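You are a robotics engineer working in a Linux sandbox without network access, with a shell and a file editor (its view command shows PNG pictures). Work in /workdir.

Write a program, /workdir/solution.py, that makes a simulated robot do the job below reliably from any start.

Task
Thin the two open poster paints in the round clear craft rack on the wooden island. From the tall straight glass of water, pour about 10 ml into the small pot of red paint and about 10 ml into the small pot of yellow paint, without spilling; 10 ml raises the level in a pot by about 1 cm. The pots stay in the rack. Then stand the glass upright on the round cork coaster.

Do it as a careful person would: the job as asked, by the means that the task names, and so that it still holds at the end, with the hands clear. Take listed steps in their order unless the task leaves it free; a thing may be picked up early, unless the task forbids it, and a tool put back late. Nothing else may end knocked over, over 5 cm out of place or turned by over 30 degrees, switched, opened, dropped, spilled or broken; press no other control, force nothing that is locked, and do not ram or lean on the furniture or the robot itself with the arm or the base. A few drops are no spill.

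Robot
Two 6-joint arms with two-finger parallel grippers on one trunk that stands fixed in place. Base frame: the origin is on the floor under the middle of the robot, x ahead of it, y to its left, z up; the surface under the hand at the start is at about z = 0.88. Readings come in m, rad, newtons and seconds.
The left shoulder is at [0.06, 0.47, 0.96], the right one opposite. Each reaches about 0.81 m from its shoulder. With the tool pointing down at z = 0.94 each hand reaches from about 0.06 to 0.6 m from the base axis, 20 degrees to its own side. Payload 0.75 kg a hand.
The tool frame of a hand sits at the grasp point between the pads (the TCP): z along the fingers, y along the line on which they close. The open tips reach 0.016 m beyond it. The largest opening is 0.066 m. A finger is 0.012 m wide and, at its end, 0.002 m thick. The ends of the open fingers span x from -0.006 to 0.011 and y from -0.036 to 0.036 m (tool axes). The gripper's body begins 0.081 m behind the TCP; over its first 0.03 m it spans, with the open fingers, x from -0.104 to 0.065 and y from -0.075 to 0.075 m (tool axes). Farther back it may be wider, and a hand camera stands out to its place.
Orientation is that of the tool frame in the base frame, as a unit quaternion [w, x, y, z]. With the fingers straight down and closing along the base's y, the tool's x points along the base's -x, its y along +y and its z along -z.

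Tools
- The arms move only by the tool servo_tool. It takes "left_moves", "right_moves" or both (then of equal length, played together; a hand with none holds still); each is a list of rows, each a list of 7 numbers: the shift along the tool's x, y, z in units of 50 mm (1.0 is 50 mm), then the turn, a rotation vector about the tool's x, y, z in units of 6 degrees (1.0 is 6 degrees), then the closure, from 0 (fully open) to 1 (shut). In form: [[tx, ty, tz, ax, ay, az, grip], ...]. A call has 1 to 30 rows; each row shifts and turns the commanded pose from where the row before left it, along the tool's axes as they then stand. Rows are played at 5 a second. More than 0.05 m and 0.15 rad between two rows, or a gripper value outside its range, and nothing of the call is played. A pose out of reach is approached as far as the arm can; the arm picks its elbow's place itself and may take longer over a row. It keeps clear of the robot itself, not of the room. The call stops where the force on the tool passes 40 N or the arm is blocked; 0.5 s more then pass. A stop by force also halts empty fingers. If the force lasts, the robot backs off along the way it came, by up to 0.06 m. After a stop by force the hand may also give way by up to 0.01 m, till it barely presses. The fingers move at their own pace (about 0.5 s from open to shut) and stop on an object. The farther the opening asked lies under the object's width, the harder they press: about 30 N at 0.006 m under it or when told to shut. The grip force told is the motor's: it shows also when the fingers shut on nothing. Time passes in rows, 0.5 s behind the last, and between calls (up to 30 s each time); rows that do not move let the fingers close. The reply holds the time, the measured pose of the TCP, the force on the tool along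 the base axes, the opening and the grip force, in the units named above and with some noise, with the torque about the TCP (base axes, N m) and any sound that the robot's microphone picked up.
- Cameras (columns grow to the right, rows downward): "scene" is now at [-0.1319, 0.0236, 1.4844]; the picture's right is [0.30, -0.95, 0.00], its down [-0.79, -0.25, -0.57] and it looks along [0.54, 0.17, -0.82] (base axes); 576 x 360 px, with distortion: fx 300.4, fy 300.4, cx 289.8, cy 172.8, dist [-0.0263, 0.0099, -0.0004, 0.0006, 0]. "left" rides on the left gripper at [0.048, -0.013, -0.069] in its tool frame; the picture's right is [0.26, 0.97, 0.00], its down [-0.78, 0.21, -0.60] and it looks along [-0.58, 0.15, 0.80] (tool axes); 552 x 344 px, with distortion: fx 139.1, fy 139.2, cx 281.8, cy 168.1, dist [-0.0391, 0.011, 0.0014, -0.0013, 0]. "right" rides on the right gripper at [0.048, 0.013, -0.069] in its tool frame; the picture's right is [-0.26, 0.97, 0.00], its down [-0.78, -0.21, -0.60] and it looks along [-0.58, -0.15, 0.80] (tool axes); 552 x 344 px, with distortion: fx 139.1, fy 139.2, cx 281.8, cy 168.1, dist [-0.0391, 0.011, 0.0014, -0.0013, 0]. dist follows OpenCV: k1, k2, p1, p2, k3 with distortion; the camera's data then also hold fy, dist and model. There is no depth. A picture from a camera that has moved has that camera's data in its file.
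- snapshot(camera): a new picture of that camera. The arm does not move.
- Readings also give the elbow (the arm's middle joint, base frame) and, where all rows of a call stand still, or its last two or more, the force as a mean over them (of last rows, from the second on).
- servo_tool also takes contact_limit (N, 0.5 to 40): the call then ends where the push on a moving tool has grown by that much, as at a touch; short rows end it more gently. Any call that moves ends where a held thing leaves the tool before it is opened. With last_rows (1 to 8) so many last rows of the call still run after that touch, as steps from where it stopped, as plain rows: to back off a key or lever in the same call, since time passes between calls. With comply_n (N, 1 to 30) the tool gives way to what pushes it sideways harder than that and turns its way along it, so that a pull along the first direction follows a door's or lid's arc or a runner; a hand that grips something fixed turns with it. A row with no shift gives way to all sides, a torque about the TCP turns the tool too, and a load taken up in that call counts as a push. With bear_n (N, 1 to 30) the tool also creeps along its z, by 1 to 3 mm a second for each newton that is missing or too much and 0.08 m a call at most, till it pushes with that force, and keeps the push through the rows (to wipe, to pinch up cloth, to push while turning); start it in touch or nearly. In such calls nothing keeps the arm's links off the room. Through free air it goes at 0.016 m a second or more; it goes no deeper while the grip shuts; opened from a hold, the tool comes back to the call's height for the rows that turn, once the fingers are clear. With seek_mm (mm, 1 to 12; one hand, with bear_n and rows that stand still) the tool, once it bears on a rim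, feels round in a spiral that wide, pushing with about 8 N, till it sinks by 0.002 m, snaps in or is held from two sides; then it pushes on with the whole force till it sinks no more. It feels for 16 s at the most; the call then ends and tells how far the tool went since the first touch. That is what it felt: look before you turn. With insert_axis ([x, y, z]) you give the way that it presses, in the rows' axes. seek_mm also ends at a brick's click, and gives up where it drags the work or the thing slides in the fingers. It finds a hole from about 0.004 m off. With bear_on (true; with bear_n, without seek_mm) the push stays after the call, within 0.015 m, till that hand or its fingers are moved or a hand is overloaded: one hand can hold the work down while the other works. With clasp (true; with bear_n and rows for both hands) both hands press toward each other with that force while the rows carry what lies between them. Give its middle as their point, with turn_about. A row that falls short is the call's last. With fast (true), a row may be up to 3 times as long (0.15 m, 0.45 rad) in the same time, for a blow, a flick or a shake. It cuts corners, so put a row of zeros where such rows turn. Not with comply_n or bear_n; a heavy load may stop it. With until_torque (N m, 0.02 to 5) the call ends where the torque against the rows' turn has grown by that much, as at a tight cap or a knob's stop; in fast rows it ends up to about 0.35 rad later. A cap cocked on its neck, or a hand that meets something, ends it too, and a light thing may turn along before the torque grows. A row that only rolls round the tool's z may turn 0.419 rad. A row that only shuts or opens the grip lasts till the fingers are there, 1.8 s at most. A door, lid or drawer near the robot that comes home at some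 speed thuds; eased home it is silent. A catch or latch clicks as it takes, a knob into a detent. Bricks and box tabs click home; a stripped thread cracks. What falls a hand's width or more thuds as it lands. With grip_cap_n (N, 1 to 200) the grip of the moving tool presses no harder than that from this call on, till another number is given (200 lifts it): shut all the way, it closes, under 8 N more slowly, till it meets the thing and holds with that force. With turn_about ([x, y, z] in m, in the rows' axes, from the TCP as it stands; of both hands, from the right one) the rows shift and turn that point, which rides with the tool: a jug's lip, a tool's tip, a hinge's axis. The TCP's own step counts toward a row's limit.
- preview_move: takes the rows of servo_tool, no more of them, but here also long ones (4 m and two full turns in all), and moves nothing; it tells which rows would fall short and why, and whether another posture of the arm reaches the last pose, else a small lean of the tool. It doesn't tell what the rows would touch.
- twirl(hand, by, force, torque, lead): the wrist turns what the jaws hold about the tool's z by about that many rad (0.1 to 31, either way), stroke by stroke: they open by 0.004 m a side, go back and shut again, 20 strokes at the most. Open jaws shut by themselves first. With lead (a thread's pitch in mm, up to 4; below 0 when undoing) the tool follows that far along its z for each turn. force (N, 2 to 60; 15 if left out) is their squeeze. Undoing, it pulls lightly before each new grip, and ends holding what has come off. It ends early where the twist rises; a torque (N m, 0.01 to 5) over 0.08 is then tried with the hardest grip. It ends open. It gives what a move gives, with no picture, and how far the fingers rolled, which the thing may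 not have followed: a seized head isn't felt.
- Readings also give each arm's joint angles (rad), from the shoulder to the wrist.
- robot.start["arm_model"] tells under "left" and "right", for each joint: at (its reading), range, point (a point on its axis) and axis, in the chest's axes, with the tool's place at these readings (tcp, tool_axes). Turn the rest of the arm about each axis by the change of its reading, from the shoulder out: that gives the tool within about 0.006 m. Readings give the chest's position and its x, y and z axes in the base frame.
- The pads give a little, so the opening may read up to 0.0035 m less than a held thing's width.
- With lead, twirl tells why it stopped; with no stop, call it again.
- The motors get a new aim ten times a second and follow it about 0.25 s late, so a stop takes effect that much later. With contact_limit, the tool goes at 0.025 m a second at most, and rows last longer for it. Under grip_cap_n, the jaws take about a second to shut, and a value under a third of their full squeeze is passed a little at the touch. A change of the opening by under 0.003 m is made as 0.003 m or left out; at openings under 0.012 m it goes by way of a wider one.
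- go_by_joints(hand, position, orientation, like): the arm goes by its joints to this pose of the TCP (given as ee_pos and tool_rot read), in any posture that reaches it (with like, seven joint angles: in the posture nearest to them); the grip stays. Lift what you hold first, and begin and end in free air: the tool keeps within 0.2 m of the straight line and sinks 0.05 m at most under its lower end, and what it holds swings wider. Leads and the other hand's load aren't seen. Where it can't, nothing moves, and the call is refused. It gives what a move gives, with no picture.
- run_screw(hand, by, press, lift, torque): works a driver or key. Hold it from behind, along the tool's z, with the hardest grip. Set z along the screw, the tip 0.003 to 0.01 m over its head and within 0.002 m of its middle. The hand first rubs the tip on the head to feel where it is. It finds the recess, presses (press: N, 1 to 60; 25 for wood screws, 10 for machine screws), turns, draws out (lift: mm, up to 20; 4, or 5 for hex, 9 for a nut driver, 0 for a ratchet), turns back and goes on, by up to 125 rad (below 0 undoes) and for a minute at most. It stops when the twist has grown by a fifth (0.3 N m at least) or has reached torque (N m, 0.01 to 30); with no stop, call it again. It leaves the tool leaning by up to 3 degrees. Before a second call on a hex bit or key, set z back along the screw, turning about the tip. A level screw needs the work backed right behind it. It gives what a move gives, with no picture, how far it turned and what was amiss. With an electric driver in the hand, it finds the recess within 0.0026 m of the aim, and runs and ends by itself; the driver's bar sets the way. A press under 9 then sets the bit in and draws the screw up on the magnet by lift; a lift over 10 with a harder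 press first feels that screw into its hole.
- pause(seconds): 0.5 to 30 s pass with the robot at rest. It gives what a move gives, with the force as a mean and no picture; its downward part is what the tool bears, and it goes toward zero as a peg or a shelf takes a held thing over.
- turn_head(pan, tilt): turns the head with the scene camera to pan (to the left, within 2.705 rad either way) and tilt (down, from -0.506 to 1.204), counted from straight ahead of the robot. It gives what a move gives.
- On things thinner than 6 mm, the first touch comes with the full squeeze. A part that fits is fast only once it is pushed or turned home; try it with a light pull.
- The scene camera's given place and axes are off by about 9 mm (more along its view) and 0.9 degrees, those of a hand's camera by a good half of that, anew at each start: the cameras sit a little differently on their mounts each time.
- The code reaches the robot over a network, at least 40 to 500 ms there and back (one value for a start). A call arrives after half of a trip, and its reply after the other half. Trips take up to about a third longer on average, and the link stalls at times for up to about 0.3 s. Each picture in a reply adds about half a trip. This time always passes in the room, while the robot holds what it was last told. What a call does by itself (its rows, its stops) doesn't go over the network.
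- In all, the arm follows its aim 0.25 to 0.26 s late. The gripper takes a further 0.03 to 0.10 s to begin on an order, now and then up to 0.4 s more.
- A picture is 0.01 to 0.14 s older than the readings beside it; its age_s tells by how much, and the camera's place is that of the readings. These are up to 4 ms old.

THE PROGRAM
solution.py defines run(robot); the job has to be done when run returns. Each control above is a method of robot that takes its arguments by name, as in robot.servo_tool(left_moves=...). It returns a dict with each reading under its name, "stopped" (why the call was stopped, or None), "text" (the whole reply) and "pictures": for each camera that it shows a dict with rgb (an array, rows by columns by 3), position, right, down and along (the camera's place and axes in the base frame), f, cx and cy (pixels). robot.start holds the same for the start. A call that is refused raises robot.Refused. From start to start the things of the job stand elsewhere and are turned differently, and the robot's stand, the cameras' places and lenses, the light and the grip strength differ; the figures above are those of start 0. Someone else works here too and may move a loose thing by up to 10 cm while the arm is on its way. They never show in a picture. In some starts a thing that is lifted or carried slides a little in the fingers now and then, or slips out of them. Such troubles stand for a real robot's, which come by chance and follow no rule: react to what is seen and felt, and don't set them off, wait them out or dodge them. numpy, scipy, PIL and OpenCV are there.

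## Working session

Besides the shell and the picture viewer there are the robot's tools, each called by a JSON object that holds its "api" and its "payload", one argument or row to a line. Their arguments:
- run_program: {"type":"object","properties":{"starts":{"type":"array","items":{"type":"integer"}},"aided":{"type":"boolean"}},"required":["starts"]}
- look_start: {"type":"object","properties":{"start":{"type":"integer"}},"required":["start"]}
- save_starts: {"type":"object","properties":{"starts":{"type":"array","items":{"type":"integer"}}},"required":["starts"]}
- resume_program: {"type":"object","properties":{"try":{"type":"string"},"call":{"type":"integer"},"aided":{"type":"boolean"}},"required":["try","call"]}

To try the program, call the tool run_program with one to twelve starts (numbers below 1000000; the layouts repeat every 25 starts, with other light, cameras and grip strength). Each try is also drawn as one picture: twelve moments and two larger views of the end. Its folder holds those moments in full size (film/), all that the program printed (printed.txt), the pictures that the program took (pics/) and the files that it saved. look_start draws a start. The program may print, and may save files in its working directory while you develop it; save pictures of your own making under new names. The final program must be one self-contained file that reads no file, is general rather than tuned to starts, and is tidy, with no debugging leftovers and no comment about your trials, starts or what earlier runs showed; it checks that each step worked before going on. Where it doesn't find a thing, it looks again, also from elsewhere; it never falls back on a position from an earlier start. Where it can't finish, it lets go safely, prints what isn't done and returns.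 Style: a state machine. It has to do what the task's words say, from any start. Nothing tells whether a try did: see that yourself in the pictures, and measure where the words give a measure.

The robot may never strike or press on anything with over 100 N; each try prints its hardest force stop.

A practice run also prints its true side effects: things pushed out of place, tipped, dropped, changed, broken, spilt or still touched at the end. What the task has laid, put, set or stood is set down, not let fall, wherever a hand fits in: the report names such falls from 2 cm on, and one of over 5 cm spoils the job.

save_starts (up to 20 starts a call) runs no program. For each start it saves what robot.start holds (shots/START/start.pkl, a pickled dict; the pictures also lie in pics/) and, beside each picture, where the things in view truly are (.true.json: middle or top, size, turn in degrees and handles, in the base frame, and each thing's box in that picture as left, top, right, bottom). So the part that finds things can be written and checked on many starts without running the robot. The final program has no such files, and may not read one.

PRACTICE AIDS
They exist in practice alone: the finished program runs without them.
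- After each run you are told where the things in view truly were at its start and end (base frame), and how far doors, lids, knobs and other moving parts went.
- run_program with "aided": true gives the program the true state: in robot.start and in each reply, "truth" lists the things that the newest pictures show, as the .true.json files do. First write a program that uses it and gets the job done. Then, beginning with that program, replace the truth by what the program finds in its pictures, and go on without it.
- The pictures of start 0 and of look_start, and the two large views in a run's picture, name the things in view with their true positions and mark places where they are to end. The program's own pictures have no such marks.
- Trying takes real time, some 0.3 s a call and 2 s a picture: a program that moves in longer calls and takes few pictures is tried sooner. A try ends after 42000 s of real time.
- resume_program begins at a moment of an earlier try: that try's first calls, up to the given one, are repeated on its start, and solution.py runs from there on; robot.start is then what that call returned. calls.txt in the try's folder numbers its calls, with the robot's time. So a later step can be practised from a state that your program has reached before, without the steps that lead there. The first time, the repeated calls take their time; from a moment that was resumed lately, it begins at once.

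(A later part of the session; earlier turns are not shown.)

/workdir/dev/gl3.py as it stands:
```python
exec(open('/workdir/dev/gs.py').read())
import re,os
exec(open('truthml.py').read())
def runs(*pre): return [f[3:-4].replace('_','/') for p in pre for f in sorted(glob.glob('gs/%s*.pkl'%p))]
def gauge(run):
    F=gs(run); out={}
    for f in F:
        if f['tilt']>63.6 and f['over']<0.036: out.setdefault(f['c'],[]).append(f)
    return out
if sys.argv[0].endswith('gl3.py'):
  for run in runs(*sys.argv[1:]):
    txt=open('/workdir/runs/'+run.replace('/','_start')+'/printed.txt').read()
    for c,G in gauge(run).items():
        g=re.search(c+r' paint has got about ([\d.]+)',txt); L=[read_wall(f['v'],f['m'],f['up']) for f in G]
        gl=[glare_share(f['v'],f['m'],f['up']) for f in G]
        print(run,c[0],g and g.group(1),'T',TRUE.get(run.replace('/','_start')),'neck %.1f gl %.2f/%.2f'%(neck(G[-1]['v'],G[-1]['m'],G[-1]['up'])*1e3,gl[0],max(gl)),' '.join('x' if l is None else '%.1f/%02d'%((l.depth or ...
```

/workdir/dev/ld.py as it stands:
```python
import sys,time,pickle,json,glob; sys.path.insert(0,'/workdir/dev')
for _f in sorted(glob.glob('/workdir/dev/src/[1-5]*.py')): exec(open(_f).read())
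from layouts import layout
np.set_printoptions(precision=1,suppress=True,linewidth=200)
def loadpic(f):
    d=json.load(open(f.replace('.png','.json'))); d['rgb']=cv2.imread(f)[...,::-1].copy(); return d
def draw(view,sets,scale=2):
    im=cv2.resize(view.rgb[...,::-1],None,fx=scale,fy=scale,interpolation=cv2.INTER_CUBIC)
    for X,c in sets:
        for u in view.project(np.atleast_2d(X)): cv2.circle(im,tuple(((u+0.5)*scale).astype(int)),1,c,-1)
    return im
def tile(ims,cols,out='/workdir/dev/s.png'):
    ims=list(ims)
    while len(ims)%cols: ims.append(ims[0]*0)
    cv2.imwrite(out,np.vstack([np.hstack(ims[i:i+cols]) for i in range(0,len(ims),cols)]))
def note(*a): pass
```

```bash
cd /workdir/dev; cat src/60_job.py | tail -n +331
```

```text
    def setting_stance(self, foot):
        """The stance for setting the glass on a spot, planned a little short if that lies beyond the easy reach."""
        arm = self.arm
        for short in (0.0, 0.012, 0.024, 0.036, 0.05):
            spot = foot + short * unit(across(shoulder(arm.hand) - foot, UP))
            stances = [way for way in plan_stances(self.world, arm.hand, self.hold, spot)
                       if same_winding(arm.q, way.above)]
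            if stances:
                return max(stances, key=lambda way: way.score - 0.002 * effort(arm.q, way.above))
        raise Trouble("the place for the glass cannot be reached")

    def pouring_way(self, colour, near=None):
        """The best way to pour with the present grip, or None. It shuns failed ways, or stays near a given one."""
        arm = self.arm
        ways = [way for way in plan_pours(self.world, arm.hand, self.hold, colour) if same_winding(arm.q, way.hover)
                and (near is None or way.flip == near.flip and np.abs(way.hover - near.hover).max() < 0.5)]

        def worth(way):
            failures = sum(abs(way.azimuth - old.azimuth) < 10 * DEG and way.spin == old.spin
                           for old in self.tried if old is not near)
            dazzle = sum(max(20 * DEG - angle_between(way.sight, sight), 0) for sight in self.dazzling_sights)
            return way.score - 0.001 * effort(arm.q, way.hover) - 0.002 * failures - 0.03 * dazzle

        note("way", *([(w.azimuth / DEG, w.spin / DEG, w.height, w.flip, w.score * 1e3) for w in [max(ways, key=worth, default=near)] if w] or [(0, 0, 0)])[0])
        return max(ways, key=worth, default=near)

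    # ------------------------------------------------------------ looking

    def sight_glass(self, stance):
        """Finds the glass anew from above with the hand's camera, and returns its rim and axis."""
        arm, world = self.arm, self.world
        looks = [inverse(arm.hand, world.glass + 0.26 * UP - back * heading(stance.azimuth),
                         side_grip_axes(stance.azimuth, pitch * DEG), stance.flip)
                 for back, pitch in ((0.13, 40), (0.11, 30), (0.09, 20), (0.07, 12))]
        looks = [q for q, spare in looks if spare > SPARE_REACH and same_winding(q, stance.before) and q[2] < 2.6
                 and ((q > JOINT_LOW + 0.1) & (q < JOINT_HIGH - 0.1)).all() and world.clearance(arm.hand, q) > 0.035]
        for look in looks[:2] or [stance.above]:
            self.go(arm, look)
            view = arm.look()
            rim, axis, score = fit_standing_glass(view, world.glass + GLASS_HEIGHT * UP, UP, 0.06)
            note("sight", (rim - GLASS_HEIGHT * UP - world.glass) * 1e3, axis[:2] / DEG, score, water_shows(view, rim, axis))
            if score > OUTLINE_SEEN and water_shows(view, rim, axis):
                off = (rim - world.glass) * [1, 1, 0]
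                self.doubtful = norm(off) > 0.028 and not self.doubtful
                if self.doubtful:
                    raise Trouble("the glass may have been moved")
                world.shift(off)
                return rim, axis
        self.troubles += 2
        raise Trouble("the hand's camera does not show the glass")

    def standing_glass(self, view, rim, axis, reach):
        """Rim and axis of the standing glass, measured anew."""
        rim, new_axis, score = fit_standing_glass(view, rim, axis, reach)
        note("rim", rim * 1e3, new_axis[:2] / DEG, score, water_shows(view, rim, new_axis))
        if (score < (OUTLINE_KEPT if water_shows(view, rim, new_axis) else OUTLINE_SEEN)
                or angle_between(new_axis, UP) > 14 * DEG):
            raise Trouble("the glass does not stand where it was seen")
        self.world.glass = at_height(rim, self.world.glass[2])
        return rim, unit(axis + new_axis)

    def check_hold(self):
        """Makes sure that the glass is in the fingers and measures how it sits there. Returns the picture."""
        arm = self.arm
        for sunk in (0.0, 0.03, 0.0):
            if not 0.05 < arm.gap < 0.064:
                self.hold, self.world.glass = None, at_height(arm.place, TABLE + self.world.offset[2])
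                raise Trouble("the glass is not in the fingers")
            view = arm.look()
            rim, axis, score = fit_held_glass(arm.in_tool(view), self.hold.rim - sunk * self.hold.axis, self.hold.axis)
            note("hold", rim * 1e3, axis / DEG, score)
            seen, known = Hold(rim, axis), self.hold
            if score > (OUTLINE_SEEN if slid(known, seen) else OUTLINE_KEPT):
                self.hold = seen if slid(known, seen) else Hold((rim + known.rim) / 2, unit(axis + known.axis))
                return view
        raise Trouble("the held glass was not made out")

    def past_glass(self, view):
        arm = self.arm
        return view.behind(glass_mask(view, arm.place + arm.axes @ self.hold.rim, arm.axes @ self.hold.axis))

    def look_round(self, *shifts):
        """Pictures past the held glass: from here, then from each shift (ahead, left, up) that there is room for."""
        arm = self.arm
        start, axes, ahead = arm.place, arm.axes, unit(across(arm.axes[:, 2], UP))
        yield self.past_glass(self.check_hold())
        for shift in np.array(shifts) @ [ahead, np.cross(UP, ahead), UP]:
            place = drawn_in(arm.hand, start + shift, axes)
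            if self.world.clearance(arm.hand, arm.solve(place, axes), self.hold) > 0.01:
                arm.settle(place, axes, tries=1)
                yield self.past_glass(self.check_hold())

    def sight_pot(self, colour):
        """The pot's mouth as the hand's camera finds it from high above."""
        expected = self.world.pots[colour]
        for view in self.look_round((-0.035, 0, 0.02), (0, 0.03, 0.01), (0, -0.03, 0.01)):
            patch = at_height(find_pot(view, colour, expected, 0.08)[0], expected[2])
            mouth, _, seen = max(fit_pot(view, colour, expected, UP, 0.045), fit_pot(view, colour, patch, UP, 0.02),
                                 key=lambda fit: fit[2])
            note("sight pot", (mouth - expected) * 1e3, seen)
            if seen > POT_SEEN and norm(mouth - expected) < 0.07:
                return mouth
        self.stale = True
        raise Trouble(f"the hand's camera does not show the {colour} pot")

    def sight_coaster(self):
        """The coaster's middle as the hand's camera finds it from above, where the glass may hide most of it."""
        sights = []
        for view in self.look_round((0.045, 0, 0), (0.02, -0.04, 0), (0.02, 0.04, 0)):
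            sights.append(find_coaster_below(view, self.world.coaster, 0.13))
            note("coaster", sights[-1][0] * 1e3, sights[-1][1])
            if sights[-1][1] > CORK_CLEAR:
                break
        spot, score = max(sights, key=lambda sight: sight[1])
        if score < CORK_SEEN:
            self.stale = True
            raise Trouble("the hand's camera does not show the coaster")
        return spot

    def follow_coaster(self, reach):
        """Makes sure that the coaster is still under the glass, and corrects its place if it shows clearly."""
        spot, score = find_coaster_below(self.past_glass(self.check_hold()), self.world.coaster, reach)
        note("coaster", spot * 1e3, score)
        if score < CORK_KEPT:
            self.stale = True
            raise Trouble("the coaster is not under the glass")
        if score > CORK_CLEAR:
            self.world.coaster = spot

    def lip_miss(self, mouth):
        """How far the lip would be from its planned place if the glass were now rolled to the tilt for pouring."""
        up = self.pot_up
        axes = tilted(self.hold, self.arm.axes, POUR_TILT, up)
        axis = axes @ self.hold.axis
        lip = self.arm.place + axes @ self.hold.rim - GLASS_RADIUS * unit(across(up, axis))
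        return lip - (mouth + self.way.height * up - LIP_BACK * unit(across(axis, up)))

    # ------------------------------------------------------------ moving

    def go(self, arm, goal, *other_worlds):
        hold = self.hold if arm is self.arm else None
        route = plan_route((self.world, *other_worlds), arm.hand, hold, arm.q, goal)
        note("route", arm.hand, arm.q, route)
        if route is None:
            raise Trouble(f"the {arm.hand} arm has no clear way")
        arm.travel(route, 1.0 if hold is None else 0.7)

    def park(self, arm):
        if arm.place[2] < TABLE + 0.24:
            arm.glide(drawn_in(arm.hand, at_height(arm.place, TABLE + 0.25), arm.axes), arm.axes, 0.7)
        if np.abs(arm.q - PARKED).max() > 0.15:
            if self.world is None:
                arm.travel([PARKED])
            else:
                self.go(arm, PARKED)

    def hold_aside(self):
        """Holds the glass up at the arm's own side, out of the head's view of the table."""
        arm = self.arm
        aside = [inverse(arm.hand, *standing_pose(self.hold, shoulder(arm.hand) + [0.36, 0, 0.1], azimuth), flip)[0]
                 for azimuth, flip in grid((-0.6, 0.6), (1, -1))]
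        self.go(arm, min(aside, key=lambda q: effort(arm.q, q) + 10 * (not same_winding(arm.q, q))))

    def back_away(self):
        """Takes the held glass up, or draws the open fingers back from the standing one."""
        arm = self.arm
        if self.hold is not None:
            self.rise()
        elif arm is not None and arm.place[2] < TABLE + 0.19:
            arm.set_grip(0.0)
            arm.glide(arm.place - STAND_OFF * arm.axes[:, 2], arm.axes)

    def rise(self):
        """Rolls the held glass back from a pouring tilt and takes it up, clear of the rack."""
        arm, hold = self.arm, self.hold
        if tilt_of(hold, arm.axes, self.pot_up) > READY_TILT + 2 * DEG:
            arm.roll(np.array([0.3, 0.6, 0.85, 1.0]) * roll_for(hold, arm.axes, READY_TILT, self.pot_up))
        place, axes = arm.place, arm.axes
        height = TABLE + 0.21 + self.world.offset[2] - place[2]
        if height > 0.03:
            arm.glide(place + 0.03 * UP, axes)
            easier = tilted(hold, axes, HOVER_TILT) if tilt_of(hold, axes) > HOVER_TILT else axes
            arm.glide(raised(arm.hand, hold, place, easier, height), easier, 0.5)

    def back_to_table(self):
        """Shifts the world back to how the arm found it at the glass, since its errors at a pot are others.

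        Returns the world as it was, which still holds where the arm now is.
        """
        former = copy(self.world)
        self.world.shift(self.table_offset - self.world.offset)
        return former

    def set_on_table(self, taker):
        """Stands the glass on bare table, well in from its edge."""
        former = self.back_to_table()
        foot = self.bare_place(taker)
        stance = self.setting_stance(foot)
        self.go(self.arm, stance.above, former)
        margin = table_margin(self.past_glass(self.check_hold()), foot)
        note("margin", margin * 1e3)
        if margin < GLASS_RADIUS + 0.007:
            self.table_offset = self.table_offset + [GLASS_RADIUS + 0.014 - margin, 0, 0]
            raise Trouble("the place for the glass is too near the table's edge")
        self.lower(foot, stance)
        self.let_go(stance)

    def upright_pose(self, foot, azimuth):
        """Tool pose for the glass upright on a spot, by the vertical that was measured when it was taken."""
        axes = turn_onto(UP, self.up) @ standing_pose(self.hold, foot, azimuth)[1]
        return foot + GLASS_HEIGHT * self.up - axes @ self.hold.rim, axes

    def lower(self, foot, stance):
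        """Lowers the glass on to a spot until it is borne, and returns where its foot then is."""
        arm = self.arm
        self.check_hold()
        place, axes = self.upright_pose(foot, stance.azimuth)
        over = np.clip(arm.place[2] - place[2], 0, 0.03)
        arm.settle(place + over * UP, axes, tries=2)
        arm.glide(place + 0.6 * over * UP, axes, 0.15)
        stalled, drift = 0, arm.drift
        while stalled < (1 if arm.borne else 3):
            height, (aim_place, aim_axes) = arm.place[2], forward(arm.hand, arm.aim)[:2]
            arm.play(np.array([arm.solve(aim_place - s * UP, aim_axes) for s in (0.002, 0.004, 0.006)]))
            note("lower", (arm.place - place) * 1e3, arm.borne)
            stalled = stalled + 1 if height - arm.place[2] < 0.002 else 0
            if arm.place[2] < place[2] - 0.04 or aim_place[2] < place[2] - 0.08:
                raise Trouble("the glass did not come to stand")
        arm.drift = drift
        arm.relax()
        return arm.place + arm.axes @ (self.hold.rim - GLASS_HEIGHT * self.hold.axis)

    def let_go(self, stance):
        """Lets go of the standing glass and backs away. Returns a picture of what lies round it.

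        A glass that was set down a little aslant leans on one finger, so the hand gives way to it as it leaves.
        """
        arm, hold = self.arm, self.hold
        rim, axis = arm.place + arm.axes @ hold.rim, arm.axes @ hold.axis
        arm.set_grip(0.0)
        self.hold, self.world.glass = None, rim - GLASS_HEIGHT * UP
        for back in (0.0, 0.003, 0.007, 0.01, STAND_OFF - 0.02):
            rim, axis, _ = fit_standing_glass(arm.look(), rim, axis, 0.008, 3.5 * DEG)
            aside = across(rim - arm.place, axis) @ arm.axes[:, 1] - across(hold.rim, hold.axis)[1]
            note("lean", aside * 1e3, (rim - GLASS_HEIGHT * UP - self.world.glass) * 1e3, axis[:2] / DEG, _)
            place = arm.place + 1.5 * np.clip(aside, -0.0025, 0.0025) * arm.axes[:, 1]
            arm.glide(stand_off(place, stance.azimuth, back), arm.axes, 0.2)
        view = arm.look()
        rim, axis = self.standing_glass(view, rim, axis, 0.015)
        self.world.glass = rim - GLASS_HEIGHT * axis
        return view.behind(glass_mask(view, rim, axis))


def run(robot):
    Job(robot).run()
```

{"api": "resume_program", "payload": {
  "try": "040_start236",
  "call": 170
}}

```text
start 236: the program ran to its end; ended at 324 s after 1 calls; force stops 0; side effects: highball tipped; highball is still touched; picture: runs/041_start236/film.png
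truly, at the start (base frame, m): tall glass middle [0.484, -0.294, 0.955], turned 134.0 degrees; poster paint pot middle [0.422, 0.058, 0.92], turned -90.0 degrees; poster paint pot middle [0.437, -0.08, 0.92], turned -90.0 degrees; coaster middle [0.698, -0.268, 0.883], turned 28.0 degrees; art brush middle [0.509, -0.117, 0.967], turned -90.0 degrees; wooden craft stick middle [0.487, -0.073, 0.983], turned -90.0 degrees; wooden craft stick middle [0.498, -0.074, 0.983], turned -90.0 degrees; paint pot lid middle [0.3, 0.26, 0.886], turned -90.0 degrees; paint pot lid middle [0.413, -0.037, 0.951], turned -90.0 degrees; wooden craft stick middle [0.509, -0.075, 0.984], turned -90.0 degrees; wooden craft stick middle [0.52, -0.075, 0.984], turned -90.0 degrees; poster paint pot middle [0.413, -0.037, 0.92], turned -90.0 degrees; paint pot lid middle [0.454, -0.02, 0.951], turned -90.0 degrees; paint pot lid middle [0.406, 0.01, 0.951], turned -90.0 degrees; paint pot lid middle [0.3, 0.2, 0.886], turned -90.0 degrees; glue cap middle [0.544, -0.019, 1.023], turned -90.0 degrees
truly, at the end (base frame, m): tall glass middle [0.352, -0.09, 0.967], turned 128.0 degrees; poster paint pot middle [0.422, 0.058, 0.92], turned -90.0 degrees; poster paint pot middle [0.437, -0.08, 0.92], turned -90.0 degrees; coaster middle [0.698, -0.268, 0.883], turned 28.0 degrees; paint pot lid middle [0.413, -0.037, 0.951], turned -90.0 degrees; poster paint pot middle [0.413, -0.037, 0.92], turned -90.0 degrees; paint pot lid middle [0.454, -0.02, 0.951], turned -90.0 degrees; paint pot lid middle [0.406, 0.01, 0.951], turned -90.0 degrees; wooden craft stick middle [0.487, -0.073, 0.982], turned -90.0 degrees; wooden craft stick middle [0.498, -0.074, 0.983], turned -90.0 degrees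; poster paint pot middle [0.454, -0.02, 0.92], turned -90.0 degrees; poster paint pot middle [0.406, 0.01, 0.92], turned -90.0 degrees; wooden craft stick middle [0.509, -0.075, 0.984], turned -90.0 degrees; art brush middle [0.509, -0.117, 0.967], turned -90.0 degrees; wooden craft stick middle [0.52, -0.075, 0.984], turned -90.0 degrees; tacky glue bottle middle [0.514, 0.02, 0.956], turned -90.0 degrees
truly, parts that move: craft turntable turns from 0 (shut) to 360 (open) degrees: -0 at the start, -0 to -0 on the way, -0 at the end
```

{"api": "resume_program", "payload": {
  "try": "040_start236",
  "call": 188
}}

```text
start 236: the program ran to its end; ended at 355 s after 1 calls; force stops 0; side effects: highball tipped; highball is still touched; picture: runs/042_start236/film.png
truly, at the start (base frame, m): tall glass middle [0.484, -0.294, 0.955], turned 134.0 degrees; poster paint pot middle [0.422, 0.058, 0.92], turned -90.0 degrees; poster paint pot middle [0.437, -0.08, 0.92], turned -90.0 degrees; coaster middle [0.698, -0.268, 0.883], turned 28.0 degrees; art brush middle [0.509, -0.117, 0.967], turned -90.0 degrees; wooden craft stick middle [0.487, -0.073, 0.983], turned -90.0 degrees; wooden craft stick middle [0.498, -0.074, 0.983], turned -90.0 degrees; paint pot lid middle [0.3, 0.26, 0.886], turned -90.0 degrees; paint pot lid middle [0.413, -0.037, 0.951], turned -90.0 degrees; wooden craft stick middle [0.509, -0.075, 0.984], turned -90.0 degrees; wooden craft stick middle [0.52, -0.075, 0.984], turned -90.0 degrees; poster paint pot middle [0.413, -0.037, 0.92], turned -90.0 degrees; paint pot lid middle [0.454, -0.02, 0.951], turned -90.0 degrees; paint pot lid middle [0.406, 0.01, 0.951], turned -90.0 degrees; paint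 pot lid middle [0.3, 0.2, 0.886], turned -90.0 degrees; glue cap middle [0.544, -0.019, 1.023], turned -90.0 degrees
truly, at the end (base frame, m): tall glass middle [0.352, -0.091, 0.968], turned 129.0 degrees; poster paint pot middle [0.422, 0.058, 0.92], turned -90.0 degrees; poster paint pot middle [0.437, -0.08, 0.92], turned -90.0 degrees; coaster middle [0.698, -0.268, 0.883], turned 28.0 degrees; paint pot lid middle [0.413, -0.037, 0.951], turned -90.0 degrees; poster paint pot middle [0.413, -0.037, 0.92], turned -90.0 degrees; paint pot lid middle [0.454, -0.02, 0.951], turned -90.0 degrees; paint pot lid middle [0.406, 0.01, 0.951], turned -90.0 degrees; wooden craft stick middle [0.487, -0.073, 0.982], turned -90.0 degrees; wooden craft stick middle [0.498, -0.074, 0.983], turned -90.0 degrees; poster paint pot middle [0.454, -0.02, 0.92], turned -90.0 degrees; poster paint pot middle [0.406, 0.01, 0.92], turned -90.0 degrees; wooden craft stick middle [0.509, -0.074, 0.984], turned -90.0 degrees; art brush middle [0.509, -0.117, 0.967], turned -90.0 degrees; wooden craft stick middle [0.52, -0.075, 0.984], turned -90.0 degrees; tacky glue bottle middle [0.514, 0.02, 0.956], turned -90.0 degrees
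```

```bash
cd /workdir; sed -n 160,225p runs/040_start236/calls.txt | cut -c1-200; cat runs/040_start236/printed.txt
```

```text
160 309.4 s snapshot
161 312.2 s servo_tool
162 312.5 s snapshot
163 314.4 s servo_tool
164 314.7 s snapshot
165 316.6 s servo_tool
166 318.0 s servo_tool
167 318.3 s snapshot
168 319.9 s servo_tool
169 321.3 s servo_tool
170 321.6 s snapshot
171 323.9 s servo_tool
172 324.2 s snapshot
173 326.9 s servo_tool
174 327.1 s snapshot
175 330.0 s servo_tool
176 330.3 s snapshot
177 333.3 s servo_tool
178 333.6 s snapshot
179 337.2 s servo_tool
180 337.6 s snapshot
181 341.0 s servo_tool
182 341.3 s snapshot
183 344.7 s servo_tool
184 345.0 s snapshot
185 348.5 s servo_tool
186 348.8 s snapshot
187 352.2 s servo_tool
188 352.5 s snapshot
189 354.6 s servo_tool
190 356.6 s servo_tool
191 359.5 s servo_tool
192 366.3 s servo_tool
193 370.9 s servo_tool
194 374.9 s servo_tool
195 375.2 s snapshot
196 378.2 s servo_tool
197 378.5 s snapshot
198 379.2 s snapshot
199 381.4 s servo_tool
200 382.8 s servo_tool
201 384.5 s servo_tool
202 385.9 s servo_tool
203 387.3 s servo_tool
204 388.7 s servo_tool
205 390.1 s servo_tool
206 391.1 s servo_tool
207 391.4 s snapshot
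208 393.4 s servo_tool
209 393.7 s snapshot
210 395.5 s servo_tool
211 395.8 s snapshot
212 397.6 s servo_tool
213 397.9 s snapshot
214 399.7 s servo_tool
215 399.9 s snapshot
216 401.7 s servo_tool
217 401.9 s snapshot
218 405.9 s servo_tool
219 406.1 s snapshot
220 409.2 s servo_tool
221 414.6 s servo_tool
222 420.1 s servo_tool
The red paint has got about 10.0 ml.
The yellow paint has got about 8.9 ml.
Both paints are thinned; the glass is on the coaster.
```

{"api": "resume_program", "payload": {
  "try": "040_start236",
  "call": 222
}}

```text
start 236: the program ran to its end; ended at 422 s after 1 calls; force stops 0; side effects: none; picture: runs/043_start236/film.png
truly, at the start (base frame, m): tall glass middle [0.484, -0.294, 0.955], turned 134.0 degrees; poster paint pot middle [0.422, 0.058, 0.92], turned -90.0 degrees; poster paint pot middle [0.437, -0.08, 0.92], turned -90.0 degrees; coaster middle [0.698, -0.268, 0.883], turned 28.0 degrees; art brush middle [0.509, -0.117, 0.967], turned -90.0 degrees; wooden craft stick middle [0.487, -0.073, 0.983], turned -90.0 degrees; wooden craft stick middle [0.498, -0.074, 0.983], turned -90.0 degrees; paint pot lid middle [0.3, 0.26, 0.886], turned -90.0 degrees; paint pot lid middle [0.413, -0.037, 0.951], turned -90.0 degrees; wooden craft stick middle [0.509, -0.075, 0.984], turned -90.0 degrees; wooden craft stick middle [0.52, -0.075, 0.984], turned -90.0 degrees; poster paint pot middle [0.413, -0.037, 0.92], turned -90.0 degrees; paint pot lid middle [0.454, -0.02, 0.951], turned -90.0 degrees; paint pot lid middle [0.406, 0.01, 0.951], turned -90.0 degrees; paint pot lid middle [0.3, 0.2, 0.886], turned -90.0 degrees; glue cap middle [0.544, -0.019, 1.023], turned -90.0 degrees
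truly, at the end (base frame, m): tall glass middle [0.695, -0.274, 0.961], turned 91.0 degrees; poster paint pot middle [0.422, 0.058, 0.92], turned -90.0 degrees; poster paint pot middle [0.437, -0.08, 0.92], turned -90.0 degrees; coaster middle [0.698, -0.268, 0.883], turned 28.0 degrees; paint pot lid middle [0.3, 0.26, 0.886], turned -90.0 degrees
truly, parts that move: craft turntable turns from 0 (shut) to 360 (open) degrees: -0 at the start, -0 to -0 on the way, -0 at the end
```

{"api": "resume_program", "payload": {
  "try": "040_start236",
  "call": 195
}}

```text
start 236: the program ran to its end; ended at 377 s after 1 calls; force stops 0; side effects: highball is still touched; picture: runs/044_start236/film.png
truly, at the start (base frame, m): tall glass middle [0.484, -0.294, 0.955], turned 134.0 degrees; poster paint pot middle [0.422, 0.058, 0.92], turned -90.0 degrees; poster paint pot middle [0.437, -0.08, 0.92], turned -90.0 degrees; coaster middle [0.698, -0.268, 0.883], turned 28.0 degrees; art brush middle [0.509, -0.117, 0.967], turned -90.0 degrees; wooden craft stick middle [0.487, -0.073, 0.983], turned -90.0 degrees; wooden craft stick middle [0.498, -0.074, 0.983], turned -90.0 degrees; paint pot lid middle [0.3, 0.26, 0.886], turned -90.0 degrees; paint pot lid middle [0.413, -0.037, 0.951], turned -90.0 degrees; wooden craft stick middle [0.509, -0.075, 0.984], turned -90.0 degrees; wooden craft stick middle [0.52, -0.075, 0.984], turned -90.0 degrees; poster paint pot middle [0.413, -0.037, 0.92], turned -90.0 degrees; paint pot lid middle [0.454, -0.02, 0.951], turned -90.0 degrees; paint pot lid middle [0.406, 0.01, 0.951], turned -90.0 degrees; paint pot lid middle [0.3, 0.2, 0.886], turned -90.0 degrees; glue cap middle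 [0.544, -0.019, 1.023], turned -90.0 degrees
truly, at the end (base frame, m): tall glass middle [0.709, -0.265, 1.052], turned 115.0 degrees; poster paint pot middle [0.422, 0.058, 0.92], turned -90.0 degrees; poster paint pot middle [0.437, -0.08, 0.92], turned -90.0 degrees; coaster middle [0.698, -0.268, 0.883], turned 28.0 degrees; champagne flute middle [0.842, -0.227, 1.023], turned -90.0 degrees; champagne flute middle [0.943, -0.165, 1.023], turned -90.0 degrees; art brush middle [0.509, -0.117, 0.967], turned -90.0 degrees; green pencil middle [0.568, -0.062, 0.968], turned -90.0 degrees; green pencil middle [0.554, -0.057, 0.971], turned -90.0 degrees; wooden craft stick middle [0.52, -0.075, 0.984], turned -90.0 degrees; wooden craft stick middle [0.509, -0.074, 0.984], turned -90.0 degrees; wooden craft stick middle [0.498, -0.074, 0.983], turned -90.0 degrees; glue cap middle [0.544, -0.019, 1.023], turned -90.0 degrees; wooden craft stick middle [0.487, -0.073, 0.982], turned -90.0 degrees; paper glue bottle middle [0.544, -0.019, 0.953], turned -90.0 degrees; glue cap middle [0.514, 0.02, 1.029], turned -90.0 degrees
```

{"api": "resume_program", "payload": {
  "try": "040_start238",
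  "call": 232
}}

```text
start 238: the program ran to its end; ended at 411 s after 1 calls; force stops 0; side effects: something was spilt; picture: runs/045_start238/film.png
truly, at the start (base frame, m): tall glass middle [0.379, -0.195, 0.955], turned 18.0 degrees; poster paint pot middle [0.424, 0.158, 0.92], turned -90.0 degrees; poster paint pot middle [0.439, 0.02, 0.92], turned -90.0 degrees; coaster middle [0.634, -0.211, 0.883], turned -128.0 degrees; paint pot lid middle [0.408, 0.11, 0.951], turned -90.0 degrees; paint pot lid middle [0.415, 0.063, 0.951], turned -90.0 degrees; paint pot lid middle [0.456, 0.08, 0.951], turned -90.0 degrees; poster paint pot middle [0.408, 0.11, 0.92], turned -90.0 degrees; glue cap middle [0.516, 0.12, 1.029], turned -90.0 degrees; poster paint pot middle [0.415, 0.063, 0.92], turned -90.0 degrees; glue cap middle [0.51, 0.188, 1.029], turned -90.0 degrees; wooden craft stick middle [0.489, 0.027, 0.983], turned -90.0 degrees; wooden craft stick middle [0.5, 0.026, 0.983], turned -90.0 degrees; poster paint pot middle [0.456, 0.08, 0.92], turned -90.0 degrees; wooden craft stick middle [0.511, 0.025, 0.984], turned -90.0 degrees; glue cap middle [0.546, 0.081, 1.023], turned -90.0 degrees
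truly, at the end (base frame, m): tall glass middle [0.636, -0.209, 0.961], turned -91.0 degrees; poster paint pot middle [0.424, 0.158, 0.92], turned -90.0 degrees; poster paint pot middle [0.439, 0.02, 0.92], turned -90.0 degrees; coaster middle [0.634, -0.211, 0.883], turned -128.0 degrees; paint pot lid middle [0.3, 0.36, 0.886], turned -90.0 degrees; glue cap middle [0.51, 0.188, 1.029], turned -90.0 degrees; paint pot lid middle [0.3, 0.3, 0.886], turned -90.0 degrees; craft glue bottle middle [0.51, 0.188, 0.954], turned -90.0 degrees
truly, parts that move: craft turntable turns from 0 (shut) to 360 (open) degrees: -0 at the start, -0 to -0 on the way, -0 at the end; right bucket ring handle turns from 0 (shut) to 150 (open) degrees: 0.1 at the start, 0.1 to 0.1 on the way, 0.1 at the end
```

```bash
cd /workdir; ls runs | tail -30; ls runs/040_start236; ls runs/043_start236; tail -3 runs/040_start236/calls.txt; tail -3 runs/043_start236/calls.txt; diff <(cut -d' ' -f1-4 runs/040_start236/calls.txt) <(cut -d' ' -f1-4 runs/043_start236/calls.txt) | head
```

```text
038_start212
039_start224
039_start225
039_start226
039_start227
039_start228
039_start229
039_start230
039_start231
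039_start232
039_start233
039_start234
039_start235
040_start227
040_start232
040_start236
040_start237
040_start238
040_start239
040_start240
040_start241
040_start242
040_start243
040_start244
040_start245
041_start236
042_start236
043_start236
044_start236
045_start238
calls.txt
film
film.png
pics
printed.txt
solution.py
calls.txt
film
film.png
printed.txt
solution.py
220 409.2 s servo_tool
221 414.6 s servo_tool
222 420.1 s servo_tool
221 414.5 s servo_tool
222 420.0 s servo_tool
223 421.8 s pause
188,214c188,214
< 188 352.5 s snapshot
< 189 354.6 s servo_tool
< 190 356.6 s servo_tool
< 191 359.5 s servo_tool
< 192 366.3 s servo_tool
< 193 370.9 s servo_tool
< 194 374.9 s servo_tool
< 195 375.2 s snapshot
< 196 378.2 s servo_tool
```

```bash
cd /workdir; cat solution.py | head -5; cat runs/040_start238/printed.txt; sed -n 80,104p runs/040_start238/calls.txt | tr '\n' ';'; echo; sed -n 170,204p runs/040_start238/calls.txt | tr '\n' ';'
```

```text
def run(robot):
    robot.pause(seconds=1)
The red paint has got about 8.9 ml.
The yellow paint has got about 9.0 ml.
Both paints are thinned; the glass is on the coaster.
80 157.0 s servo_tool;81 157.2 s snapshot;82 158.5 s servo_tool;83 159.8 s servo_tool;84 160.0 s snapshot;85 162.0 s servo_tool;86 162.1 s snapshot;87 164.6 s servo_tool;88 164.8 s snapshot;89 167.4 s servo_tool;90 167.6 s snapshot;91 170.4 s servo_tool;92 170.5 s snapshot;93 173.8 s servo_tool;94 173.9 s snapshot;95 177.2 s servo_tool;96 177.4 s snapshot;97 180.9 s servo_tool;98 181.1 s snapshot;99 184.6 s servo_tool;100 184.7 s snapshot;101 188.2 s servo_tool;102 188.4 s snapshot;103 190.2 s servo_tool;104 192.1 s servo_tool;
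170 310.2 s servo_tool;171 310.4 s snapshot;172 312.1 s servo_tool;173 312.3 s snapshot;174 313.6 s servo_tool;175 314.9 s servo_tool;176 315.2 s snapshot;177 317.2 s servo_tool;178 317.4 s snapshot;179 319.9 s servo_tool;180 320.0 s snapshot;181 322.7 s servo_tool;182 322.9 s snapshot;183 324.5 s servo_tool;184 325.8 s servo_tool;185 326.7 s servo_tool;186 329.2 s servo_tool;187 329.4 s snapshot;188 332.6 s servo_tool;189 332.8 s snapshot;190 336.1 s servo_tool;191 336.2 s snapshot;192 339.4 s servo_tool;193 339.6 s snapshot;194 342.9 s servo_tool;195 343.1 s snapshot;196 346.3 s servo_tool;197 346.5 s snapshot;198 349.7 s servo_tool;199 349.8 s snapshot;200 351.6 s servo_tool;201 353.5 s servo_tool;202 356.4 s servo_tool;203 362.1 s servo_tool;204 366.6 s servo_tool;
```

{"api": "resume_program", "payload": {
  "try": "040_start238",
  "call": 192
}}

```text
start 238: the program ran to its end; ended at 341 s after 1 calls; force stops 0; side effects: highball tipped; highball is still touched; something was spilt; picture: runs/046_start238/film.png
truly, at the start (base frame, m): tall glass middle [0.379, -0.195, 0.955], turned 18.0 degrees; poster paint pot middle [0.424, 0.158, 0.92], turned -90.0 degrees; poster paint pot middle [0.439, 0.02, 0.92], turned -90.0 degrees; coaster middle [0.634, -0.211, 0.883], turned -128.0 degrees; paint pot lid middle [0.408, 0.11, 0.951], turned -90.0 degrees; paint pot lid middle [0.415, 0.063, 0.951], turned -90.0 degrees; paint pot lid middle [0.456, 0.08, 0.951], turned -90.0 degrees; poster paint pot middle [0.408, 0.11, 0.92], turned -90.0 degrees; glue cap middle [0.516, 0.12, 1.029], turned -90.0 degrees; poster paint pot middle [0.415, 0.063, 0.92], turned -90.0 degrees; glue cap middle [0.51, 0.188, 1.029], turned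 -90.0 degrees; wooden craft stick middle [0.489, 0.027, 0.983], turned -90.0 degrees; wooden craft stick middle [0.5, 0.026, 0.983], turned -90.0 degrees; poster paint pot middle [0.456, 0.08, 0.92], turned -90.0 degrees; wooden craft stick middle [0.511, 0.025, 0.984], turned -90.0 degrees; glue cap middle [0.546, 0.081, 1.023], turned -90.0 degrees
truly, at the end (base frame, m): tall glass middle [0.355, 0.009, 0.969], turned -70.0 degrees; poster paint pot middle [0.424, 0.158, 0.92], turned -90.0 degrees; poster paint pot middle [0.439, 0.02, 0.92], turned -90.0 degrees; coaster middle [0.634, -0.211, 0.883], turned -128.0 degrees; paint pot lid middle [0.415, 0.063, 0.951], turned -90.0 degrees; poster paint pot middle [0.415, 0.063, 0.92], turned -90.0 degrees; paint pot lid middle [0.456, 0.08, 0.951], turned -90.0 degrees; paint pot lid middle [0.408, 0.11, 0.951], turned -90.0 degrees; wooden craft stick middle [0.489, 0.027, 0.982], turned -90.0 degrees; wooden craft stick middle [0.5, 0.026, 0.983], turned -90.0 degrees; poster paint pot middle [0.456, 0.08, 0.92], turned -90.0 degrees; poster paint pot middle [0.408, 0.11, 0.92], turned -90.0 degrees; wooden craft stick middle [0.511, 0.026, 0.984], turned -90.0 degrees; art brush middle [0.511, -0.017, 0.967], turned -90.0 degrees; wooden craft stick middle [0.522, 0.025, 0.984], turned -90.0 degrees; tacky glue bottle middle [0.516, 0.12, 0.956], turned -90.0 degrees
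truly, parts that move: craft turntable turns from 0 (shut) to 360 (open) degrees: -0 at the start, -0 to -0 on the way, -0 at the end; right bucket ring handle turns from 0 (shut) to 150 (open) degrees: 0.1 at the start, 0.1 to 0.1 on the way, 0.1 at the end
```

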